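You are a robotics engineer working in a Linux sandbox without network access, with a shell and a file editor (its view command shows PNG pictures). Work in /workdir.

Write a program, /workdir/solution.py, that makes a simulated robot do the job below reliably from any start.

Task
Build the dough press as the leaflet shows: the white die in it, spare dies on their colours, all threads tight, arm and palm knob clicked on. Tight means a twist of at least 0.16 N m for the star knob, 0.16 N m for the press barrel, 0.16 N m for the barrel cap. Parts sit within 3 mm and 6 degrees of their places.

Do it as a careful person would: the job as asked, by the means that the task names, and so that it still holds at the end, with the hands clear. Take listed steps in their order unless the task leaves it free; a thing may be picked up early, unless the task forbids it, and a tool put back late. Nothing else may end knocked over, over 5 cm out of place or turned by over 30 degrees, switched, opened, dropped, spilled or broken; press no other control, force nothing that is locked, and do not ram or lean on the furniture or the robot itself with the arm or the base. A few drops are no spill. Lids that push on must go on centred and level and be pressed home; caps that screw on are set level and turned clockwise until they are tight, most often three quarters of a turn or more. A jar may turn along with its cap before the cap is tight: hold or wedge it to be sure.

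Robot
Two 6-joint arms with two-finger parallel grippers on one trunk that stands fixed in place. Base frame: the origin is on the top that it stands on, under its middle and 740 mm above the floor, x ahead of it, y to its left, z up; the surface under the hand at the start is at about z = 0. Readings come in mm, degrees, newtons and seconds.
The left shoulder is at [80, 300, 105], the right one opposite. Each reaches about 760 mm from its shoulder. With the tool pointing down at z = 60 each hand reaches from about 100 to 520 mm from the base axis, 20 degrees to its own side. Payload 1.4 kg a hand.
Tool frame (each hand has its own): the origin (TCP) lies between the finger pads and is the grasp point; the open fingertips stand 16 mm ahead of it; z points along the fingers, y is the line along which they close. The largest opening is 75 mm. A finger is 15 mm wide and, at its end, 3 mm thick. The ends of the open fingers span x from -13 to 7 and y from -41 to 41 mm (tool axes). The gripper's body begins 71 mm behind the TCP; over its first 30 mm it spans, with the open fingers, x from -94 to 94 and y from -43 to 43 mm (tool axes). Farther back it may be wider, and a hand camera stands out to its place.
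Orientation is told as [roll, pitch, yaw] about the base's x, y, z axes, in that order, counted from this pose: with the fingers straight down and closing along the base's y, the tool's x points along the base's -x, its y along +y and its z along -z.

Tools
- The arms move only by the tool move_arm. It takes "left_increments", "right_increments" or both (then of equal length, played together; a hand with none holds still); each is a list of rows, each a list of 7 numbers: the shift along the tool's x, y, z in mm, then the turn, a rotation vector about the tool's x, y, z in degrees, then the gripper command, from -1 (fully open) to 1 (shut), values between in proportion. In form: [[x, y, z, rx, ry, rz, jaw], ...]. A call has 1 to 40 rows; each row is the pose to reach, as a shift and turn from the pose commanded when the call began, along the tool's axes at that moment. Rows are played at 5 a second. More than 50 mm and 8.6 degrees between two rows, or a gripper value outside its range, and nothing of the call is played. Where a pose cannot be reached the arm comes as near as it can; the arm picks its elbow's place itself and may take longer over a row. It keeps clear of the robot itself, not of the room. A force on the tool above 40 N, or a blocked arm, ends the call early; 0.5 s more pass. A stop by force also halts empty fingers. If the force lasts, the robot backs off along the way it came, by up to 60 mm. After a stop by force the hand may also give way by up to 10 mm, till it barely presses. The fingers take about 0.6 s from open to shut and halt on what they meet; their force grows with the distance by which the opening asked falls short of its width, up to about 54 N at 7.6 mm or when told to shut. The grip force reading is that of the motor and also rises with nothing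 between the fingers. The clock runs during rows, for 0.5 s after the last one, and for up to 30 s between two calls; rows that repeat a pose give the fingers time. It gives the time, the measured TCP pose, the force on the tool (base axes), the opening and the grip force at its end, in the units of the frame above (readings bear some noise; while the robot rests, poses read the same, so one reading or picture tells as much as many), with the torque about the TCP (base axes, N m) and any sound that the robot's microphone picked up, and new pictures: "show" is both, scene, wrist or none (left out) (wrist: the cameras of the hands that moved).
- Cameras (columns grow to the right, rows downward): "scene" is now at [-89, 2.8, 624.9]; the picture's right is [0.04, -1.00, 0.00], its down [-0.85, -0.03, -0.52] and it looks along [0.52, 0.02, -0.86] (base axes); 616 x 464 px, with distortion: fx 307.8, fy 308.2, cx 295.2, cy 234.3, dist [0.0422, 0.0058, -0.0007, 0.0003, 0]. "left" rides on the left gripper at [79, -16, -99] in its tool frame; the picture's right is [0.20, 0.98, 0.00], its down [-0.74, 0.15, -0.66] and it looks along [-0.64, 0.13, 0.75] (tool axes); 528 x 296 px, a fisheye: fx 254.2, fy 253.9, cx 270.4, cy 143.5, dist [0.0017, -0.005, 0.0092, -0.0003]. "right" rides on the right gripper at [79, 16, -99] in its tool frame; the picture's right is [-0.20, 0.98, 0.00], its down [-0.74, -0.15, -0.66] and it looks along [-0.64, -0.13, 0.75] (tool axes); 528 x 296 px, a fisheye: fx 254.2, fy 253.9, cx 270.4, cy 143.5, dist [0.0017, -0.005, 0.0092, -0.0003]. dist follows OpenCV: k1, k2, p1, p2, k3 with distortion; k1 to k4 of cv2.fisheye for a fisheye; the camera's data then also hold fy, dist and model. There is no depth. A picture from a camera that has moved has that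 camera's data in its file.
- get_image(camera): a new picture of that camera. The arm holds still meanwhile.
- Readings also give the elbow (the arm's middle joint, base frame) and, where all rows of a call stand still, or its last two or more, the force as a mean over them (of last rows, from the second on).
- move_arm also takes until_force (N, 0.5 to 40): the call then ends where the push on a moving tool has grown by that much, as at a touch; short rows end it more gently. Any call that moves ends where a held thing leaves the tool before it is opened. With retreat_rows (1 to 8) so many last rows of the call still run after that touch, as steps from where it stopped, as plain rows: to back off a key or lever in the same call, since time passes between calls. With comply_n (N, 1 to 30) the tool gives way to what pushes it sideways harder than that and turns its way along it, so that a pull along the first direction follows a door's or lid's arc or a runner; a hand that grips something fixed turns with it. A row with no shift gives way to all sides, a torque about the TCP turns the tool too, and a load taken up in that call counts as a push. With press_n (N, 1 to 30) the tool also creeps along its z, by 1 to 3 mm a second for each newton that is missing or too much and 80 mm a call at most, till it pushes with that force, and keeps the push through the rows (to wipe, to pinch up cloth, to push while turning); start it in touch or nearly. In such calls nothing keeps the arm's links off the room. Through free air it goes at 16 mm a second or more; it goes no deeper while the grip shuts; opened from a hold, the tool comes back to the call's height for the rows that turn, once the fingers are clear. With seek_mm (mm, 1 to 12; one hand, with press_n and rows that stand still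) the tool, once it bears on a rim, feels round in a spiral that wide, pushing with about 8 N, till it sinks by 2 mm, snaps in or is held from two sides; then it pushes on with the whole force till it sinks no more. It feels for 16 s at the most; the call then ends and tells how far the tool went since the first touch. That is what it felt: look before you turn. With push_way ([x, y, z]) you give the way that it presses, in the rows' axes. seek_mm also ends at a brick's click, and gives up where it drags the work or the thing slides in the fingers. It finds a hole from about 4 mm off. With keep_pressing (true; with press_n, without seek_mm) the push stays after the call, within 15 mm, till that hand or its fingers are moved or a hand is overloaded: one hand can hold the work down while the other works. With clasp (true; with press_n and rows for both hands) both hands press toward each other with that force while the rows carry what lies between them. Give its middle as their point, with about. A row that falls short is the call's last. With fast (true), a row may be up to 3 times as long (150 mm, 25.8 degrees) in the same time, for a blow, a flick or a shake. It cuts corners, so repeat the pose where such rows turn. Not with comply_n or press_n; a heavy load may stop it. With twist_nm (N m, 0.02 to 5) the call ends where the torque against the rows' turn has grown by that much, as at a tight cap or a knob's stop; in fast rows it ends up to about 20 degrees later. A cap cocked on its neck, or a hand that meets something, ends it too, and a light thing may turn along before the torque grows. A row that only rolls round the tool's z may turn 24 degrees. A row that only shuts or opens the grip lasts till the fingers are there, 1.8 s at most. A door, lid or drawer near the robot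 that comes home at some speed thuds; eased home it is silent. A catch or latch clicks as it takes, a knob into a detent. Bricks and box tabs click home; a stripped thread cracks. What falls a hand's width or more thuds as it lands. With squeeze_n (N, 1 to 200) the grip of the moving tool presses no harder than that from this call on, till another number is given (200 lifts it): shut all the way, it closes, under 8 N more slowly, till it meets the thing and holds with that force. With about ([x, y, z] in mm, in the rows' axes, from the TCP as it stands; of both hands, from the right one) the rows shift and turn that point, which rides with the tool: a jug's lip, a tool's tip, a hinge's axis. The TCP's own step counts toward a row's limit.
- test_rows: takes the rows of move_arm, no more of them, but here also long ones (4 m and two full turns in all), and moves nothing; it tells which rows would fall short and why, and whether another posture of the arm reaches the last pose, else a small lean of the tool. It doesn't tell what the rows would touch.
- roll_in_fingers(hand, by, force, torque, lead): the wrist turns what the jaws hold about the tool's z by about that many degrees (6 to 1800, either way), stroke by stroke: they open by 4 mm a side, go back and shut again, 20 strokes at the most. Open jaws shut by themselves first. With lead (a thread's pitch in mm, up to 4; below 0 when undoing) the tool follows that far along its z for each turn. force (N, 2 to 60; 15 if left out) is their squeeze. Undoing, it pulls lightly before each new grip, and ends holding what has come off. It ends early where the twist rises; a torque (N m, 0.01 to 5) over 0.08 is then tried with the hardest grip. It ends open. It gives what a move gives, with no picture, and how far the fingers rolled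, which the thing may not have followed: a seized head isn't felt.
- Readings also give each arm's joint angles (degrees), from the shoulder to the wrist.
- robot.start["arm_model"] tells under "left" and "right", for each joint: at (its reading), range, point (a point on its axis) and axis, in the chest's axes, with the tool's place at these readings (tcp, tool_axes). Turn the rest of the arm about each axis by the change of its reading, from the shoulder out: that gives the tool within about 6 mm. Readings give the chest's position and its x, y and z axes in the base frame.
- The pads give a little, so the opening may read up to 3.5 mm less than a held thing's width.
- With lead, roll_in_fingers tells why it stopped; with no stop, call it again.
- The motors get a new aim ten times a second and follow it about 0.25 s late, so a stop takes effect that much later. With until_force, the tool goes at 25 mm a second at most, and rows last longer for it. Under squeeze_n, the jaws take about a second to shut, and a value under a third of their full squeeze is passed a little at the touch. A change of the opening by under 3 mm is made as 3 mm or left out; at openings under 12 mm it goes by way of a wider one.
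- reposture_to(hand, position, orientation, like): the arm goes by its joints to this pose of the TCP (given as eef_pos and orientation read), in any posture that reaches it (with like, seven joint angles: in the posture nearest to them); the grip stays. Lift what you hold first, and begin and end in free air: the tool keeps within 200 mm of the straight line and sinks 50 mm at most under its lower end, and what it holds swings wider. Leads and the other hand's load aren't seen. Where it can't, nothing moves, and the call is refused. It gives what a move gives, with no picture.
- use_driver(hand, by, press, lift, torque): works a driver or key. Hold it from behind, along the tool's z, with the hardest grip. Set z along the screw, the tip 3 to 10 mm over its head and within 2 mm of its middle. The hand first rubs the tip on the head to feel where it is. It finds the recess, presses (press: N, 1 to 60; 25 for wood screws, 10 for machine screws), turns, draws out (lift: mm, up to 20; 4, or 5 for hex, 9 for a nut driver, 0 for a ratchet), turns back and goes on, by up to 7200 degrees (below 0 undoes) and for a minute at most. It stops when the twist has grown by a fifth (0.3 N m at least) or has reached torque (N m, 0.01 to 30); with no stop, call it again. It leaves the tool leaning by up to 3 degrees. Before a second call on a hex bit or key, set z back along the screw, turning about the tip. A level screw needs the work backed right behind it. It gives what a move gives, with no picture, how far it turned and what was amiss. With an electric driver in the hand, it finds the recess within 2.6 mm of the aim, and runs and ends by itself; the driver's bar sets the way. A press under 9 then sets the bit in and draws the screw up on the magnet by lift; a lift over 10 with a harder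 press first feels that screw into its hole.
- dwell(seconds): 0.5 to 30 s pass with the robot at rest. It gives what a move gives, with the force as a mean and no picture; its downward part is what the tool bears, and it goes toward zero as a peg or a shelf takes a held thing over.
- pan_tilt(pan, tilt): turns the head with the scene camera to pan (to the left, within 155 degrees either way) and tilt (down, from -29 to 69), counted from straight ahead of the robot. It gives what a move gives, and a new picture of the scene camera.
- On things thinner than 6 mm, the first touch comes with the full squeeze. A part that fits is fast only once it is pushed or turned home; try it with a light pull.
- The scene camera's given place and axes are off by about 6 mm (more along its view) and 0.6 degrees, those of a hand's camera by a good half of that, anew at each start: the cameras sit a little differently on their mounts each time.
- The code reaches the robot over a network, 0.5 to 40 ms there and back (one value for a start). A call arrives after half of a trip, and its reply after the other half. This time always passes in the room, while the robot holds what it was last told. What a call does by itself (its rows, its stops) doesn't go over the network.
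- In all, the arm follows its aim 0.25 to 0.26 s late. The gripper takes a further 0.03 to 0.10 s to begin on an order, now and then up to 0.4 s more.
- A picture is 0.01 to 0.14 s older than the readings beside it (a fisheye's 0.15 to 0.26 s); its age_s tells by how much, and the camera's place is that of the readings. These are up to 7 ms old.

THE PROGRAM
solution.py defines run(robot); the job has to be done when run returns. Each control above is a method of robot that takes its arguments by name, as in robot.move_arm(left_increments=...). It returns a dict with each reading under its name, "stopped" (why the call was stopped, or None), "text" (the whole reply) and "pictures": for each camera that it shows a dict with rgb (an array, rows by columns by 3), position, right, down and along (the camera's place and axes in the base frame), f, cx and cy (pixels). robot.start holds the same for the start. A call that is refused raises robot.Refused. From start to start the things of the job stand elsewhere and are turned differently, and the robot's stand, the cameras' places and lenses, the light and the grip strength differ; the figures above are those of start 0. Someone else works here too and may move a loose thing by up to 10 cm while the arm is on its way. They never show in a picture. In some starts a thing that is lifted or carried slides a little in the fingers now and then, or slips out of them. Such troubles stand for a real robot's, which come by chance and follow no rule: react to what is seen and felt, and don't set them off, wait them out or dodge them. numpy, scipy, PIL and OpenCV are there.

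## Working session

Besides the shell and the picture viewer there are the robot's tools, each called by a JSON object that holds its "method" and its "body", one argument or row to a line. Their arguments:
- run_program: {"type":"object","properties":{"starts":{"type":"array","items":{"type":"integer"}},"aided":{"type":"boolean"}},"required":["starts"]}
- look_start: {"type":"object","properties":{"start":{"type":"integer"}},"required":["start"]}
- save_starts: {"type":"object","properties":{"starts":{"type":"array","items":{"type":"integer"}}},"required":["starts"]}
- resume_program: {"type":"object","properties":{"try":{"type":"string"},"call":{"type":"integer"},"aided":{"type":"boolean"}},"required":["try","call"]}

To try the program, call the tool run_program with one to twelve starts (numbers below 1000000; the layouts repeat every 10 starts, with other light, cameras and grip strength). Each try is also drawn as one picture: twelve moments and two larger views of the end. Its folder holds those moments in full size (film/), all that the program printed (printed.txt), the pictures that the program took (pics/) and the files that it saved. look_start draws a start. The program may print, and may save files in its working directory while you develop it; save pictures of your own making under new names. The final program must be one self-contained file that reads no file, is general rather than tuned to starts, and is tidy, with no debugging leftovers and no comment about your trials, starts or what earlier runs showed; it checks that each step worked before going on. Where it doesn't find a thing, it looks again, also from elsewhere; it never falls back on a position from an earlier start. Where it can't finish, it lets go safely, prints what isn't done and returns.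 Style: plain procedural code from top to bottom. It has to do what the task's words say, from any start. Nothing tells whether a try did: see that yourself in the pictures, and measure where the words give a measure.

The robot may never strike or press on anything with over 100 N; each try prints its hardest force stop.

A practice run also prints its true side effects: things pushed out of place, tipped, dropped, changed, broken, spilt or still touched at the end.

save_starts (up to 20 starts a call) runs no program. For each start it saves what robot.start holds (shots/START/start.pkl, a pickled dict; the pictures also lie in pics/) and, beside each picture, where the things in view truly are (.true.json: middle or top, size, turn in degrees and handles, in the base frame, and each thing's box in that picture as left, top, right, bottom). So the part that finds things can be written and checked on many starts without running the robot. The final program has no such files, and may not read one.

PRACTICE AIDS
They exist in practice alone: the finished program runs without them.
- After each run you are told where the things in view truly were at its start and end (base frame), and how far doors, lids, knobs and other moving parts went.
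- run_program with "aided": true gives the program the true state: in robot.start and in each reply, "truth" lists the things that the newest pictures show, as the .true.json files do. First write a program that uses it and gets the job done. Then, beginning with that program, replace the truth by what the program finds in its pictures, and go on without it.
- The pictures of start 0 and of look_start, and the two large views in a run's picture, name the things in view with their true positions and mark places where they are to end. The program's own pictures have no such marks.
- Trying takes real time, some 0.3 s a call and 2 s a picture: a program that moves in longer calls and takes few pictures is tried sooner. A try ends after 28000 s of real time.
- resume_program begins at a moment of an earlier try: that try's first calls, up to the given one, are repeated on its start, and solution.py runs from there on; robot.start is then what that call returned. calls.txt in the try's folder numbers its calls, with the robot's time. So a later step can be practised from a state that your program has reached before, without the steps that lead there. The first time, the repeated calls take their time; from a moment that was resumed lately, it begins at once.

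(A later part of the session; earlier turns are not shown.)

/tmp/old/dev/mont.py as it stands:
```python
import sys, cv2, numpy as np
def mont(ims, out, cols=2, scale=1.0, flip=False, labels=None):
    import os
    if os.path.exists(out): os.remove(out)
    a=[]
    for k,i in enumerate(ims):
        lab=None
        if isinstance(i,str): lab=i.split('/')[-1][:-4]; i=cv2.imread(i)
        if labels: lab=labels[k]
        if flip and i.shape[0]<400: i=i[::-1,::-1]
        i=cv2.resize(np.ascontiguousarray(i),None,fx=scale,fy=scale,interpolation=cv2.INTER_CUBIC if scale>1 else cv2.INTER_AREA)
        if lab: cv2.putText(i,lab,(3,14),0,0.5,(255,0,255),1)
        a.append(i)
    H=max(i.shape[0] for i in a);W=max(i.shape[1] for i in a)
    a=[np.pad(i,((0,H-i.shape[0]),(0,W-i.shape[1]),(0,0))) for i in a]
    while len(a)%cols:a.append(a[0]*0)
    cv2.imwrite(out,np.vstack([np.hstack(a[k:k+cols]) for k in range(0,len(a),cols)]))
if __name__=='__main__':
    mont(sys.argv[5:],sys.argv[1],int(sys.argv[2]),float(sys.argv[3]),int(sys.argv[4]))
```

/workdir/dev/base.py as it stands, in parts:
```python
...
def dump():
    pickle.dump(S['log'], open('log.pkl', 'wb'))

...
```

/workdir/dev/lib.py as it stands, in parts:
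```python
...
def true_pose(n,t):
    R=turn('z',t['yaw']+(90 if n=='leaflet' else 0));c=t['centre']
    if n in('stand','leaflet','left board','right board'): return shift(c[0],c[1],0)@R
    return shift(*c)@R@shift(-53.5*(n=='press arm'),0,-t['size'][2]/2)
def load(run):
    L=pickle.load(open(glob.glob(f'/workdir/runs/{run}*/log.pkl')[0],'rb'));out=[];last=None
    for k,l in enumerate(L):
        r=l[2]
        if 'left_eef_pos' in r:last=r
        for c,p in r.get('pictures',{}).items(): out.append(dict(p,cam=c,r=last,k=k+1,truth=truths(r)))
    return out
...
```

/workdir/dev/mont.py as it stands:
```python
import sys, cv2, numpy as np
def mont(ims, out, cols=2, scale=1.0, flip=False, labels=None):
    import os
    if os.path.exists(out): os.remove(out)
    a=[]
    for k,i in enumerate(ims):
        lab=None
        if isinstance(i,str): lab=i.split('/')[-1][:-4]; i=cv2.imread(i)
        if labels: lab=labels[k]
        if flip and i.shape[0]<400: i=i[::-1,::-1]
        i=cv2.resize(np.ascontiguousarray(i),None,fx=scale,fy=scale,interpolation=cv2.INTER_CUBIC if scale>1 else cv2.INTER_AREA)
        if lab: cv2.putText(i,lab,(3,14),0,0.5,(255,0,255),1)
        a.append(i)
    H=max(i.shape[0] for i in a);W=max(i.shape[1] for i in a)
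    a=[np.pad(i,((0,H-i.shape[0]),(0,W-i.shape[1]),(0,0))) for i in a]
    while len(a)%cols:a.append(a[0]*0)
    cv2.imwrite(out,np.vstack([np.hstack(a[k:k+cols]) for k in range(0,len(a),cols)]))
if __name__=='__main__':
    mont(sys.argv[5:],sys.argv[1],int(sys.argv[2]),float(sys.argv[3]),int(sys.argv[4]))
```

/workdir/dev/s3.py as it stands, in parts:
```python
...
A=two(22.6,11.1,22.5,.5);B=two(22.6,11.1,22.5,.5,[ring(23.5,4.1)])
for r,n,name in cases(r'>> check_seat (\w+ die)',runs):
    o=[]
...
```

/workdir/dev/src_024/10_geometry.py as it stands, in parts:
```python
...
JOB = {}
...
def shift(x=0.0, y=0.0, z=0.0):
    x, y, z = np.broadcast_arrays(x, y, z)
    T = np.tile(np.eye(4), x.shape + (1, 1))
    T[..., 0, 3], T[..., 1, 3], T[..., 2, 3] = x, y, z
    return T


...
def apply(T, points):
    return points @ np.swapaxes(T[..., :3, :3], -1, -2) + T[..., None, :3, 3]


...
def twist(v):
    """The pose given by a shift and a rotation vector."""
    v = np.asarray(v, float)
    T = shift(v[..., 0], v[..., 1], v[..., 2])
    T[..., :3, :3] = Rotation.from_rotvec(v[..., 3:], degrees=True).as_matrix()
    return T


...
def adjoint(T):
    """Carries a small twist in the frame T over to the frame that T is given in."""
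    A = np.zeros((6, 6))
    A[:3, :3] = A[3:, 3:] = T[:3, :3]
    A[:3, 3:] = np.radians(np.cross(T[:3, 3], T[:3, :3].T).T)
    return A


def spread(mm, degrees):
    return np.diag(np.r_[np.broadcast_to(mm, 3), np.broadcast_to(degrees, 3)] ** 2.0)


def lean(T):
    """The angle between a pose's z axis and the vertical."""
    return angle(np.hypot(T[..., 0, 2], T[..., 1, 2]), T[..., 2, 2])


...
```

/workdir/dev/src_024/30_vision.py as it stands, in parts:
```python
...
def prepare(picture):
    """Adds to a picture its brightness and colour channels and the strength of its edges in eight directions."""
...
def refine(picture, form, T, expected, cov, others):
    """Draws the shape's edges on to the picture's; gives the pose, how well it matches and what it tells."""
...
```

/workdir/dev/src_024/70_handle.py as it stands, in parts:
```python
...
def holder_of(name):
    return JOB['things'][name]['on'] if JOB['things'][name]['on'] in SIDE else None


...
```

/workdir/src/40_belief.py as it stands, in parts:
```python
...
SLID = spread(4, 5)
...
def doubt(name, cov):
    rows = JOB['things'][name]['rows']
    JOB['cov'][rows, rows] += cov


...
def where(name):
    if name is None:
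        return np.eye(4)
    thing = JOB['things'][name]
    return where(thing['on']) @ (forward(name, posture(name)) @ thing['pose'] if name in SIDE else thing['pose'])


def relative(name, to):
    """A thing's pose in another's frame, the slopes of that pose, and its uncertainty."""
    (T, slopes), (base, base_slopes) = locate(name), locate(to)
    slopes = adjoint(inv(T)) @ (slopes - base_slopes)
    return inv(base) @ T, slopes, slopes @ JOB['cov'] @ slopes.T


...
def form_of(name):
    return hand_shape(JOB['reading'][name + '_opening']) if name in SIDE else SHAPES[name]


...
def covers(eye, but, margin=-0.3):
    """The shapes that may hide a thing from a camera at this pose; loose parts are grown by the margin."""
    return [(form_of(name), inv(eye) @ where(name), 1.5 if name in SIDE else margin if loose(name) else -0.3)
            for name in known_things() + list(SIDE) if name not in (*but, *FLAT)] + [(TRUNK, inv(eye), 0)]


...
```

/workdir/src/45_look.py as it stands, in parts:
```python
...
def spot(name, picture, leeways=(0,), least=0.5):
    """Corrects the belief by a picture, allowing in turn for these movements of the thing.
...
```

```bash
cd /workdir/dev; cat > ev2.py <<'E'
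from lib import *
import copy
from multiprocessing import Pool
DS=pickle.load(open('/tmp/ds2.pkl','rb'))
def setup(o): JOB.clear();JOB.update(copy.deepcopy(o['J']))
def error(o):
    name=o['name'];t=o['T'][name];S=true_pose('stand',o['T']['stand'])
    c=apply(S@inv(where('stand'))@where(name),np.array([[53.5*(name=='press arm'),0,t['size'][2]/2]]))[0]
    return np.r_[c-t['centre'],lean(where(name))-t.get('tilt',0)]
def slide_cov(name):
    if not holder_of(name): return spread(3,4)
    carry=adjoint(inv(JOB['things'][name]['pose'])@shift(z=8));return carry@spread((3,.3,3),(2,5,2))@carry.T
def quality(name,pic):
    T=relative(name,pic['camera'])[0];f=refine(pic,form_of(name),T,T,spread(.15,.15),covers(where(pic['camera']),[name],8))
    return (f['match'],f['amount']) if f else (0,0)
def one(k):
    o=DS[k];name=o['name'];pics=[{**prepare(q),'camera':q['camera'],'arms':q['arms']} for q in o['pics']];res=[]
    setup(o);h=holder_of(name)
    if h and not pics[0]['camera'].startswith(h): pics=pics[::-1]
    rnd=np.random.default_rng(k)
    for pert in ([0,1] if h and k%2==0 else [0]):
        v=np.zeros(6)
        if pert:
            a=rnd.uniform(0,6.3);m=rnd.uniform(2,7);v=np.array([m*np.cos(a),0,m*np.sin(a),0,rnd.normal(0,4),0])
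        out={}
        for var in ('cur',0,1):
            setup(o);th=JOB['things'][name];th['pose']=shift(z=8)@twist(v)@shift(z=-8)@th['pose']
            if var=='cur': seen=[spot(name,p,(0,SLID)) for p in pics]
            else:
                if var: doubt(name,slide_cov(name))
                seen=[spot(name,p) for p in pics]
            out[var]=dict(seen=seen,q=np.array([quality(name,p) for p in pics]),e=error(o))
        res.append(dict(k=k,d=o['d'],n=o['n'],name=name,held=h,v=v,pert=pert,out=out))
    return res
if __name__=='__main__':
    with Pool(2) as P: R=sum(P.map(one,range(len(DS)),8),[])
    pickle.dump(R,open('/tmp/ev2.pkl','wb'))
E
time OMP_NUM_THREADS=1 python3 ev2.py; cat > ev3.py <<'E'
import pickle,numpy as np,sys
np.set_printoptions(precision=2,suppress=True,linewidth=200)
R=pickle.load(open('/tmp/ev2.pkl','rb'))
def bad(e): return max(np.hypot(*e[:2]),abs(e[2]))
def stats(tag,pick):
    s=''
    for pert in (0,1):
        e=np.array([bad(r['out'][pick(r)]['e']) for r in R if r['pert']==pert]);n1=sum(pick(r)==1 for r in R if r['pert']==pert)
        s+=' | pert %d n %d H1 %3d mean %.2f >2 %3d >3 %3d >5 %2d'%(pert,len(e),n1,e.mean(),(e>2).sum(),(e>3).sum(),(e>5).sum())
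    print('%-12s'%tag,s)
def gain(r):
    a,b=r['out'][0]['q'],r['out'][1]['q'];ok=(a[:,1]>=15)&(b[:,1]>=15);return (b[:,0]-a[:,0])[ok]
def rule(t,w): return lambda r:int(len(gain(r))>0 and gain(r).sum()>t and gain(r).min()>w and False not in r['out'][1]['seen'])
if __name__=='__main__':
    stats('cur',lambda r:'cur');stats('H0',lambda r:0);stats('H1',lambda r:1)
    for t in (.05,.1,.15,.2,.3):
        for w in (-.1,-.04,0.02): stats('%.2f %.2f'%(t,w),rule(t,w))
E
python3 ev3.py
```

```text
cur           | pert 0 n 503 H1   0 mean 1.16 >2  32 >3   7 >5  4 | pert 1 n 189 H1   0 mean 1.74 >2  41 >3  16 >5  9
H0            | pert 0 n 503 H1   0 mean 1.11 >2  31 >3   5 >5  1 | pert 1 n 189 H1   0 mean 3.00 >2 103 >3  80 >5 39
H1            | pert 0 n 503 H1 503 mean 1.18 >2  40 >3   7 >5  3 | pert 1 n 189 H1 189 mean 1.42 >2  33 >3  10 >5  5
0.05 -0.10    | pert 0 n 503 H1  58 mean 1.11 >2  32 >3   5 >5  1 | pert 1 n 189 H1 135 mean 1.37 >2  28 >3  11 >5  7
0.05 -0.04    | pert 0 n 503 H1  55 mean 1.11 >2  32 >3   5 >5  1 | pert 1 n 189 H1 133 mean 1.38 >2  28 >3  12 >5  7
0.05 0.02     | pert 0 n 503 H1  26 mean 1.11 >2  30 >3   5 >5  1 | pert 1 n 189 H1 121 mean 1.38 >2  29 >3  11 >5  6
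0.10 -0.10    | pert 0 n 503 H1  22 mean 1.11 >2  30 >3   5 >5  1 | pert 1 n 189 H1 123 mean 1.38 >2  29 >3  11 >5  7
0.10 -0.04    | pert 0 n 503 H1  22 mean 1.11 >2  30 >3   5 >5  1 | pert 1 n 189 H1 122 mean 1.40 >2  29 >3  12 >5  7
0.10 0.02     | pert 0 n 503 H1  14 mean 1.11 >2  30 >3   5 >5  1 | pert 1 n 189 H1 117 mean 1.39 >2  30 >3  11 >5  6
0.15 -0.10    | pert 0 n 503 H1  13 mean 1.11 >2  30 >3   5 >5  1 | pert 1 n 189 H1 114 mean 1.40 >2  29 >3  11 >5  6
0.15 -0.04    | pert 0 n 503 H1  13 mean 1.11 >2  30 >3   5 >5  1 | pert 1 n 189 H1 114 mean 1.40 >2  29 >3  11 >5  6
0.15 0.02     | pert 0 n 503 H1   8 mean 1.11 >2  30 >3   5 >5  1 | pert 1 n 189 H1 111 mean 1.40 >2  30 >3  11 >5  6
0.20 -0.10    | pert 0 n 503 H1   5 mean 1.11 >2  30 >3   5 >5  1 | pert 1 n 189 H1 106 mean 1.41 >2  30 >3  12 >5  6
0.20 -0.04    | pert 0 n 503 H1   5 mean 1.11 >2  30 >3   5 >5  1 | pert 1 n 189 H1 106 mean 1.41 >2  30 >3  12 >5  6
0.20 0.02     | pert 0 n 503 H1   4 mean 1.11 >2  30 >3   5 >5  1 | pert 1 n 189 H1 105 mean 1.43 >2  31 >3  12 >5  6
0.30 -0.10    | pert 0 n 503 H1   4 mean 1.11 >2  30 >3   5 >5  1 | pert 1 n 189 H1  91 mean 1.53 >2  37 >3  14 >5  7
0.30 -0.04    | pert 0 n 503 H1   4 mean 1.11 >2  30 >3   5 >5  1 | pert 1 n 189 H1  91 mean 1.53 >2  37 >3  14 >5  7
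0.30 0.02     | pert 0 n 503 H1   3 mean 1.11 >2  30 >3   5 >5  1 | pert 1 n 189 H1  91 mean 1.53 >2  37 >3  14 >5  7
real	3m49.611s
user	7m23.629s
sys	0m3.371s
```

```bash
cd /workdir/dev; cat > q.py <<'E'
from ev3 import *
p=rule(.12,-.05)
for pert,lim in ((0,2.2),(1,3)):
  for r in R:
    o=r['out'][p(r)]
    if r['pert']==pert and bad(o['e'])>lim: print(pert,r['d'],r['n'],r['name'],r['held'],'H',p(r),'e',o['e'].round(1),'q0',r['out'][0]['q'].ravel(),'q1',r['out'][1]['q'].ravel(),'e1',r['out'][1]['e'].round(1),r['v'][[0,2,4]].round(0) if pert else '')
import collections
for n in sorted({r['name'] for r in R}):
    q=np.array([r['out'][0]['q'].ravel() for r in R if r['name']==n and r['held'] and not r['pert']]);e=np.array([r['out'][0]['e'] for r in R if r['name']==n and r['held'] and not r['pert']])
    print(n,len(q),'median',np.median(q,0),'p10',np.percentile(q,10,0),'e mean',e.mean(0),'sd',e.std(0))
E
python3 q.py | cut -c1-210
```

```text
0 202 183 blue die left H 0 e [-3.   0.5  1.6 -1. ] q0 [ 0.67 52.6   0.44 40.5 ] q1 [ 0.71 52.6   0.45 40.5 ] e1 [-2.3  0.1  0.3  2.1] 
0 202 186 blue die left H 0 e [-2.9  0.9  1.2 -3.7] q0 [ 0.59 52.6   0.43 40.5 ] q1 [ 0.84 51.7   0.32 33.1 ] e1 [-6.   1.9  3.9  8.5] 
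0 202 191 blue die left H 0 e [-3.7  0.7  1.1 -6.7] q0 [ 0.72 52.6   0.64 40.5 ] q1 [ 0.8  52.5   0.29 32.5 ] e1 [-4.6  0.8  1.8  1.3] 
0 202 623 plunger None H 0 e [ 0.  -0.1 -2.8  0.2] q0 [ 0.75 50.    0.79 37.  ] q1 [ 0.76 50.    0.8  37.  ] e1 [ 0.  -0.1 -2.9  0.2] 
0 203 53 red die left H 0 e [ 1.7  1.6 -0.8 -0.7] q0 [ 0.8  50.6   0.69 50.7 ] q1 [ 0.85 50.6   0.71 50.7 ] e1 [ 1.8  1.7 -0.6  0.3] 
0 203 349 blue die left H 1 e [-1.7  0.  -3.9  2.9] q0 [ 0.48 52.3   0.2  49.5 ] q1 [ 0.65 51.3   0.52 55.5 ] e1 [-1.7  0.  -3.9  2.9] 
0 203 383 blue die left H 0 e [ 2.3 -0.  -1.5 -0.4] q0 [ 0.82 52.    0.72 49.5 ] q1 [ 0.82 52.    0.73 49.5 ] e1 [ 2.3 -0.1 -1.6 -0.2] 
0 203 388 blue die left H 0 e [ 2.  -0.9 -0.7 -0.4] q0 [ 0.74 49.    0.63 50.5 ] q1 [ 0.8  50.    0.64 49.5 ] e1 [ 2.  -0.7 -0.7  0.9] 
0 210 246 star knob right H 0 e [ 0.4  0.9 -2.3 -0.1] q0 [ 0.76 81.    0.    0.  ] q1 [ 0.76 81.    0.    0.  ] e1 [ 0.3  1.  -2.3  0.2] 
0 220 130 cleaning pin left H 0 e [ 1.5 -1.1 -2.8 -1.8] q0 [ 0.79 23.    0.86 28.6 ] q1 [ 0.79 23.    0.86 28.6 ] e1 [ 1.4 -1.1 -2.8 -1.8] 
0 220 133 cleaning pin left H 0 e [ 2.  -1.1 -2.1 -1.8] q0 [ 0.77 23.    0.78 24.6 ] q1 [ 0.78 24.    0.77 23.6 ] e1 [ 2.1 -1.4 -2.3 -1. ] 
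0 220 153 cleaning pin left H 0 e [ 2.  -0.9 -2.  -0.4] q0 [ 0.79 23.    0.67 24.6 ] q1 [ 0.79 23.    0.69 24.6 ] e1 [ 2.  -0.9 -2.  -0.7] 
0 221 495 plunger right H 0 e [-0.9 -2.8  0.2 -0.4] q0 [  0.74  79.     0.62 101.  ] q1 [  0.76  79.     0.61 101.  ] e1 [-0.9 -2.8  0.2 -0.5] 
0 221 558 barrel cap right H 0 e [-1.1 -1.9  0.2  0.3] q0 [ 0.84 80.6   0.82 47.8 ] q1 [ 0.85 80.6   0.82 47.8 ] e1 [-1.1 -1.8  0.1  0.4] 
0 221 681 palm knob right H 0 e [-0.6 -2.2 -0.1 -0.4] q0 [ 0.66 68.4   0.63 70.8 ] q1 [ 0.65 68.4   0.63 70.8 ] e1 [-0.6 -2.2 -0.1 -0.3] 
0 248 252 press arm left H 0 e [-2.2  0.4 -0.9 -0.4] q0 [  0.7  156.5    0.74 130.5 ] q1 [  0.71 156.5    0.74 129.8 ] e1 [-2.2  0.4 -0.8  0.2] 
0 248 408 white die left H 0 e [-2.2  1.5  2.6  2.3] q0 [ 0.57 52.    0.3  50.5 ] q1 [ 0.58 52.    0.32 50.5 ] e1 [-1.9  1.3  1.9  0.4] 
0 249 575 barrel cap right H 0 e [ 2.  -1.5 -0.9 -0.1] q0 [ 0.75 80.6   0.89 47.8 ] q1 [ 0.74 80.6   0.88 47.8 ] e1 [ 2.  -1.5 -0.9 -0.2] 
0 249 582 barrel cap right H 0 e [-0.1 -5.5 -1.1  0.4] q0 [ 0.69 77.6   0.79 51.  ] q1 [ 0.67 77.6   0.74 58.2 ] e1 [ 0.2 -4.5 -1.4  0.7] 
1 202 501 white die left H 0 e [-1.4 -1.4 -5.7  8.8] q0 [ 0.57 40.8   0.4  21.  ] q1 [ 0.47 39.    0.44 36.2 ] e1 [ 0.9  1.6 -2.4 13.8] [-2.  6. -8.]
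1 203 282 yellow die left H 1 e [-0.3  0.8 -3.1 10.9] q0 [ 0.42 55.7   0.51 47.1 ] q1 [ 0.66 52.6   0.57 48.2 ] e1 [-0.3  0.8 -3.1 10.9] [ 5.  4. -2.]
1 203 323 green die left H 0 e [-3.4  4.1 -5.4  2.1] q0 [ 0.54 52.8   0.33 37.3 ] q1 [ 0.79 49.4   0.32 32.2 ] e1 [-0.5  0.6 -2.5 12.9] [3. 6. 4.]
1 203 349 blue die left H 0 e [-4.3  3.4  2.1 -4.5] q0 [ 0.63 53.3   0.15 48.5 ] q1 [ 0.68 52.3   0.13 48.5 ] e1 [-4.2  3.3  1.7 -2.8] [ 1. -2.  0.]
1 210 101 blue die left H 0 e [4.6 2.8 2.7 5.4] q0 [ 0.17 51.6   0.25 51.4 ] q1 [ 0.78 57.    0.24 59.5 ] e1 [-2.1 -3.2  0.9  8.9] [-5. -3. -5.]
1 214 53 red die left H 0 e [-6.1  0.2 -1.3 -1. ] q0 [ 0.45 58.4   0.39 47.2 ] q1 [ 0.67 57.7   0.32 45.2 ] e1 [-6.6 -0.1  2.3  5.9] [5. 1. 0.]
1 220 160 cleaning pin left H 0 e [ 4.3 -2.3 -4.9  3.2] q0 [ 0.75 22.2   0.27 29.8 ] q1 [ 0.68 23.    0.44 25.6 ] e1 [ 1.8 -0.8 -2.2  4.8] [-4.  4.  4.]
1 221 343 white die left H 1 e [ 0.  -0.2 -5.5 16.5] q0 [ 0.6 51.   0.4 50.5] q1 [ 0.59 50.6   0.56 48.1 ] e1 [ 0.  -0.2 -5.5 16.5] [-4.  5.  0.]
1 221 487 plunger right H 0 e [-2.2 -2.1 -0.8  3.1] q0 [ 0.73 80.5   0.32 93.  ] q1 [ 0.76 80.    0.41 93.  ] e1 [-1.5 -1.2  0.1  0.8] [ 5. -1. -2.]
1 223 351 white die left H 0 e [-4.2  2.1  5.3  4.9] q0 [ 0.55 52.7   0.07 33.3 ] q1 [ 0.55 62.    0.13 37.1 ] e1 [-10.8   5.4   4.4  16.2] [ 2. -5.  6.]
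1 224 31 red die left H 1 e [ 0.6 -0.9 -4.2 11.8] q0 [ 0.49 44.4   0.28 44.4 ] q1 [ 0.67 45.6   0.4  42.4 ] e1 [ 0.6 -0.9 -4.2 11.8] [ 4.  4. -2.]
1 224 412 white die left H 0 e [0.3 0.  4.2 1.4] q0 [ 0.1  49.6   0.09 49.7 ] q1 [ 0.77 60.4   0.29 49.8 ] e1 [-4.8  3.8  1.1  5.3] [-2. -5.  1.]
barrel 25 median [  0.79 126.     0.74 133.  ] p10 [  0.74  96.     0.65 116.4 ] e mean [-0.05 -0.19 -0.95  0.07] sd [0.44 0.63 0.48 0.37]
barrel cap 24 median [ 0.81 78.6   0.74 65.2 ] p10 [ 0.73 77.6   0.59 49.88] e mean [ 0.33 -0.35 -0.54  0.25] sd [0.66 1.7  0.72 0.34]
blue die 32 median [ 0.82 51.3   0.69 40.5 ] p10 [ 0.68 43.17  0.39 18.29] e mean [-0.36  0.06 -0.22 -0.92] sd [1.4  0.86 0.88 1.58]
cleaning pin 29 median [ 0.78 21.    0.79 24.6 ] p10 [ 0.73 18.    0.7  20.28] e mean [ 0.36 -0.16 -0.93 -0.9 ] sd [1.02 0.65 0.75 1.48]
drip cup 21 median [  0.74 116.9    0.67  67.  ] p10 [  0.68 109.9    0.6   54.  ] e mean [-0.01  0.02 -0.21 -0.12] sd [0.46 0.42 0.3  0.44]
green die 31 median [ 0.84 52.    0.69 39.8 ] p10 [ 0.77 50.3   0.62 33.6 ] e mean [-0.16  0.07 -0.54 -0.69] sd [0.42 0.39 0.37 0.48]
palm knob 12 median [ 0.66 66.9   0.65 66.2 ] p10 [ 0.63 62.4   0.6  57.84] e mean [ 0.32 -0.37 -0.5   0.09] sd [0.45 1.32 0.53 0.52]
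plunger 12 median [  0.76  77.5    0.55 112.25] p10 [ 0.7  72.    0.41 96.2 ] e mean [ 0.02 -0.47  0.59 -0.24] sd [0.55 1.03 0.67 0.45]
press arm 35 median [  0.68 238.1    0.69 273.7 ] p10 [  0.66 155.3    0.61 196.72] e mean [-0.15  0.02 -0.74 -0.07] sd [0.65 0.68 0.3  0.57]
red die 84 median [ 0.81 51.3   0.72 45.5 ] p10 [ 0.73 47.01  0.57 32.56] e mean [ 0.28  0.36 -0.61 -0.43] sd [0.86 0.62 0.47 0.66]
star knob 29 median [ 0.78 69.3   0.66 58.8 ] p10 [ 0.74 67.6   0.    0.  ] e mean [-0.37  0.36 -0.34  0.28] sd [0.65 0.51 0.68 0.81]
white die 19 median [ 0.71 51.    0.57 51.1 ] p10 [ 0.66 43.6   0.42 35.8 ] e mean [-0.41  0.45 -0.36  0.33] sd [0.63 0.4  0.83 0.85]
yellow die 34 median [ 0.87 51.3   0.68 42.  ] p10 [ 0.78 50.23  0.    0.  ] e mean [-0.25  0.12 -0.62 -0.81] sd [0.32 0.68 0.56 0.91]
```

```bash
cd /workdir/dev; for d in 019_start202 022_start221 022_start224 024_start249 024_start248 022_start223; do awk '/>> check_seat/{f=1;s=$0} f&&/spot/&&!/spot stand/{s=s" | "$4$5" "$6" "$7" "$8" "$9" "$10} /<< check_seat/{f=0;print s}' ../runs/$d/log.txt | sed 's/>> check_seat//' | cut -c1-230 | grep "False\|None"; done; sed -n 1,140p ../src/47_find.py
```

```text
[622 1101s]  plunger | pressarm left None d [ 0. | barrelleft True m 0.74 n 120 | plungerleft True m 0.77 n 50 | pressarm right True m 0.60 n | barrelright True m 0.69 n 218 | plungerright True m 0.80 n 37
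[753 1354s]  palm knob | pressarm left None d [ 0. | barrelleft None d [ 0. -0. | plungerleft True m 0.75 n 16 | palmknob left True m 0.74 n | pressarm right True m 0.56 n | barrelright True m 0.60 n 99 | plungerright True m 0.84 
[65 116s]  yellow die left | yellowdie left True m 0.92 n | yellowdie right None d [ 0.
[127 225s]  blue die left | bluedie left True m 0.84 n | bluedie right None d [ 0.
[698 1302s]  palm knob right | pressarm left True m 0.75 n | barrelleft True m 0.85 n 90 | plungerleft True m 0.85 n 18 | palmknob left True m 0.73 n | pressarm right None d [ 0. | barrelright None d [ 0. 0. | plungerright True m 
[552 996s]  plunger left | pressarm left None d [-0. 0. | barrelleft True m 0.70 n 124 | plungerleft True m 0.75 n 50 | pressarm right True m 0.53 n | barrelright True m 0.75 n 218 | plungerright True m 0.64 n 39
[686 1214s]  palm knob right | pressarm left True m 0.74 n | barrelleft True m 0.81 n 66 | plungerleft True m 0.81 n 18 | palmknob left True m 0.72 n | pressarm right None d [0. 0. | barrelright None d [ 0. -0. | plungerright True
[550 1020s]  plunger left | pressarm left None d [ 0. | barrelleft True m 0.74 n 120 | plungerleft True m 0.78 n 50 | pressarm right True m 0.65 n | barrelright True m 0.67 n 219 | plungerright False m 0.50 n 39
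[664 1211s]  barrel cap right | pressarm left True m 0.69 n | barrelleft True m 0.84 n 114 | plungerleft True m 0.85 n 40 | barrelcap left True m 0.77 n | pressarm right None d [ 0. | barrelright True m 0.70 n 28 | plungerright Tr
[705 1273s]  palm knob right | pressarm left True m 0.71 n | barrelleft True m 0.81 n 82 | plungerleft True m 0.82 n 18 | palmknob left True m 0.72 n | pressarm right None d [ 0. | barrelright None d [-0. 0. 0. | plungerright True
[41 80s]  red die left | reddie left True m 0.89 n | reddie right None d [ 0.
[66 111s]  yellow die left | yellowdie left True m 0.87 n | yellowdie right None d [-0. 0.
# ---------------------------------------------------------------- finding things
# A tint is log(red / green), log(blue / green) and log(brightness), less those of the table's wood.

def dots(r, z, x=0.0, y=0.0, count=8):
    a = np.arange(count) * 2 * np.pi / count
    return np.c_[x + r * np.cos(a), y + r * np.sin(a), np.full(count, z)]


TINTS = {'red': ((0.68, 0.18, -0.38), (0.14, 0.13, 0.4)), 'yellow': ((0.07, -0.83, -0.35), (0.1, 0.26, 0.5)),
         'green': ((-0.76, -0.19, -0.45), (0.15, 0.12, 0.4)), 'blue': ((-0.58, 0.78, -0.38), (0.14, 0.13, 0.4)),
         'white': ((-0.17, 0.28, 0.28), (0.06, 0.08, 0.3)), 'orange': ((0.44, -0.44, -0.35), (0.11, 0.18, 0.4)),
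         'steel': ((-0.18, 0.29, -0.25), (0.07, 0.09, 0.4)), 'black': ((-0.16, 0.29, -0.85), (0.08, 0.12, 0.3)),
         'brass': ((0.15, -0.95, -0.55), (0.15, 0.3, 0.7)), 'neck': ((0.02, -0.25, -0.4), (0.1, 0.3, 0.45)),
         'wood': ((0.03, 0.0, -0.15), (0.07, 0.09, 0.4)), 'pale wood': ((-0.03, 0.03, 0.15), (0.05, 0.07, 0.35)),
         'dark wood': ((0.085, 0.02, -0.36), (0.035, 0.07, 0.22)), 'napkin': ((-0.36, 0.06, -0.4), (0.11, 0.11, 0.5))}
PATCHES = {**{name: {name[:-4]: np.r_[dots(18, 12), dots(8, 12, count=4)]} for name in [*POCKETS, 'white die']},
           'stand': {'white': np.array([(x, y, 16) for x in (-122, -80, -20, 70, 122) for y in (-5, 62)]),
                     **{name[:-4]: dots(8, 12, x, POCKET_ROW, 3) for name, x in POCKETS.items()}},
           'leaflet': {'white': np.array([(134 * f - 96, y, 265 * f) for f in (0.03, 0.3, 0.6, 0.9) for y in (-203, -60, 100, 203)])},
           **dict.fromkeys(['left board', 'right board'], {'dark wood': outline(corners(112, 112), 8, gap=40)[:, :3]}),
           'cleaning pin': {'orange': line((0, 0, 26), (0, 0, 60), gap=5)[:, :3]}, 'drip cup': {'steel': np.r_[dots(16, 33), dots(6, 33, count=3)]},
           'press arm': {'white': np.array([(x, y, 11) for x in (-11, 20, 34, 48) for y in (-5, 5)]), 'neck': dots(24, 19, 90)},
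           'star knob': {'black': dots(11, 19)}, 'barrel': {'brass': np.r_[dots(22, 6, count=6), dots(20, 43, count=5), dots(20, 78, count=6)]},
           'plunger': {'white': dots(16, 6), 'steel': line((0, 0, 25), (0, 0, 110), gap=10)[:, :3]},
           'barrel cap': {'brass': np.r_[dots(25, 14), dots(14, 16, count=4)]},
           'palm knob': {'pale wood': np.r_[dots(13, 30), dots(4, 33, count=3)]}}
RESTS = {'cleaning pin': (0, 90), 'star knob': (0, 90), 'barrel': (0, 93), 'plunger': (0, 100), 'palm knob': (0, 65, 90)}
FIXTURES = ('stand', 'leaflet', 'left board', 'right board')
ON_THE_LEFT = ('left board', *POCKETS, 'white die', 'cleaning pin', 'drip cup')
TABLE = np.array([[-70.0, -540.0], [660.0, 730.0]])
NOWHERE = shift(-5000)


def lost(name):
    return where(name)[0, 3] < -2000


def support(x, y):
    """The height of the surface at a place, and how far the nearest edge of a board or of the stand's plate is."""
    stand, *boards = ((abs(apply(inv(where(name)), np.stack([x, y, 0 * x], -1))[..., :2]) - half).max(-1)
                      for name, half in (('stand', (134, 74)), ('left board', 125), ('right board', 125)))
    return np.where(stand < 0, PLATE_TOP, 8.0 * (np.min(boards, 0) < 0)), abs(np.array([stand, *boards])).min(0)


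def ground(picture, but=()):
    """For every third pixel, the point of the table behind it, and whether no arm or known thing but these is in the way."""
    eye = where(picture['camera'])
    if 'rays' not in picture:
        pixels = np.stack(np.meshgrid(*(np.arange(1.0, n, 3) for n in picture['level'].shape[::-1])), -1)
        lens = np.array([[picture['f'], 0, picture['cx']], [0, picture['fy'], picture['cy']], [0, 0, 1]])
        model = cv2.fisheye if picture['model'] == 'fisheye' else cv2
        rays = model.undistortPoints(pixels.reshape(-1, 1, 2), lens, np.array(picture['dist'], float))[:, 0]
        picture['rays'] = np.c_[rays, np.ones(len(rays))], in_frame(picture, pixels)
    rays, usable = picture['rays']
    points = rays * ((eye[2, 3] - 9) / np.maximum(-rays @ eye[2, :3], 1e-3))[:, None]
    placed = apply(eye, points)
    free = usable.ravel() & (abs(placed[:, :2] - TABLE.mean(0)) < (TABLE[1] - TABLE[0]) / 2 + 300).all(1)
    free[free] = ~shaded(np.zeros(3), points[free], *picture['arms'])
    free[free] = unhidden(points[free], covers(eye, but))
    return placed.reshape(*usable.shape, 3), free.reshape(usable.shape)


def tints_of(picture, but=()):
    """Each pixel's tint, and whether it may show a thing that is not yet known."""
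    points, free = ground(picture, but)
    logs = np.log(picture['smooth'] + 6) @ np.array([[1, -1, 0], [0, -1, 1], [1 / 3] * 3], np.float32).T
    bare = free & (abs(points[..., :2] - (300, 50)) < (260, 500)).all(-1)
    if bare.sum() > 1500 and not but:
        on_board = support(*points[bare][:, :2].T)[0][:, None] > 0
        JOB['wood'][picture['camera']] = np.median(logs[1::3, 1::3][bare] - on_board * TINTS['dark wood'][0], 0)
    free = cv2.resize(free.astype(np.float32), None, fx=3, fy=3)
    return logs - JOB['wood'].get(picture['camera'], (0.26, -0.43, 4.67)), np.pad(free, (0, 2))[:logs.shape[0], :logs.shape[1]]


def likeness(tints, colour):
    """How like a colour each pixel is, and how unlike the table."""
    own, table = (1 / (1 + (((tints - TINTS[c][0]) / TINTS[c][1]) ** 2).sum(-1) ** 2 / 16) for c in (colour, 'wood'))
    return own if 'wood' in colour else own * own / (own + table)


def colour_merit(name, picture, maps, free, poses):
    """How well the thing's colours are seen where these poses put them, and how little of the first is seen around."""
    def share(values, points):
        at = np.round(project(picture, points)).astype(int)
        u, v = np.clip(at[..., 0], 0, free.shape[1] - 1), np.clip(at[..., 1], 0, free.shape[0] - 1)
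        weights = free[v, u] * (points[..., 2] > 0)
        return (values[v, u] * weights).sum(-1) / np.maximum(weights.sum(-1), 0.6 * weights.shape[-1])

    T, form, patches = inv(where(picture['camera'])) @ poses, SHAPES[name], PATCHES[name]
    inner = np.mean([share(maps[colour], apply(T, points)) for colour, points in patches.items()], 0)
    if name in FIXTURES:
        halo = apply(T, (form['edges'][::len(form['edges']) // 20, :3] - form['middle']) * 1.12 + form['middle'])
    else:
        halo = apply(T, next(iter(patches.values())).mean(0)[None]) + dots(min(form['size'], 50) + 8, 0, count=12)
    return inner, share(maps[next(iter(patches))], halo) * (name != 'stand')


def fallen(name):
    """Whether a part has slipped or gone missing; it may then lie on its side, or on the stand's plate."""
    return name in JOB['fallen']


def mark(pose, name):
    """A thing's place and lean, as one point."""
    return np.r_[apply(pose, SHAPES[name]['middle'][None])[0, :2], lean(pose) / 2]


def resting_poses(name, lying):
    """The ways in which a thing may stand, and perhaps lie, its middle over the origin."""
    form, poses = SHAPES[name], []
    for tilt in RESTS.get(name, (0,)) if lying else (0,):
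        T = turn('y', tilt) @ shift(*-form['middle'])
        T = shift(z=-apply(T, form['edges'][:, :3])[:, 2].min()) @ T if tilt else shift(*-form['middle'][:2])
        headings = (np.arange(-135, -44, 7.5) if name == 'stand' else np.arange(-16, 17, 8) if name in FIXTURES
                    else np.arange(0, 360, 15) if tilt or name == 'press arm' else [0])
        poses += list(turn('z', np.array(headings)) @ T)
    return np.array(poses)


def leaning_poses(name, pose):
    """A guessed pose, and those in which the part would lean if an edge is under it."""
    centre, rim = apply(pose, SHAPES[name]['middle'][None])[0], dots(min(SHAPES[name]['size'], 26), 0, count=24)
    downhill = -support(*(centre + rim)[:, :2].T)[0] @ rim
    if name in (*FIXTURES, 'cleaning pin') or lean(pose) or norm(downhill) < 1:
        return [pose]
    axes = shift(*centre) @ turn('z', angle(downhill[1], downhill[0]))
    return axes @ turn('y', np.arange(0, 700 / SHAPES[name]['size'], 14)) @ inv(axes) @ pose


def resting_doubt(name, pose):
    """How far from a guessed pose a thing may lie; at a board's edge it may lean."""
    middle, size = SHAPES[name]['middle'], SHAPES[name]['size']
    centre = apply(pose, middle[None])[0]
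    if name in FIXTURES:
        cov = spread((9, 9, 0.3), (0.15, 0.15, 3))
    else:
        leaning = support(*centre[:2])[1] < size
        heading = 18 if name == 'star knob' else 7
        cov = spread((4, 4, 3), (9, 9, heading)) if leaning else spread((4, 4, 0.7), (1.5, 1.5, heading))
    carry = adjoint(inv(pose) @ shift(*centre))
```

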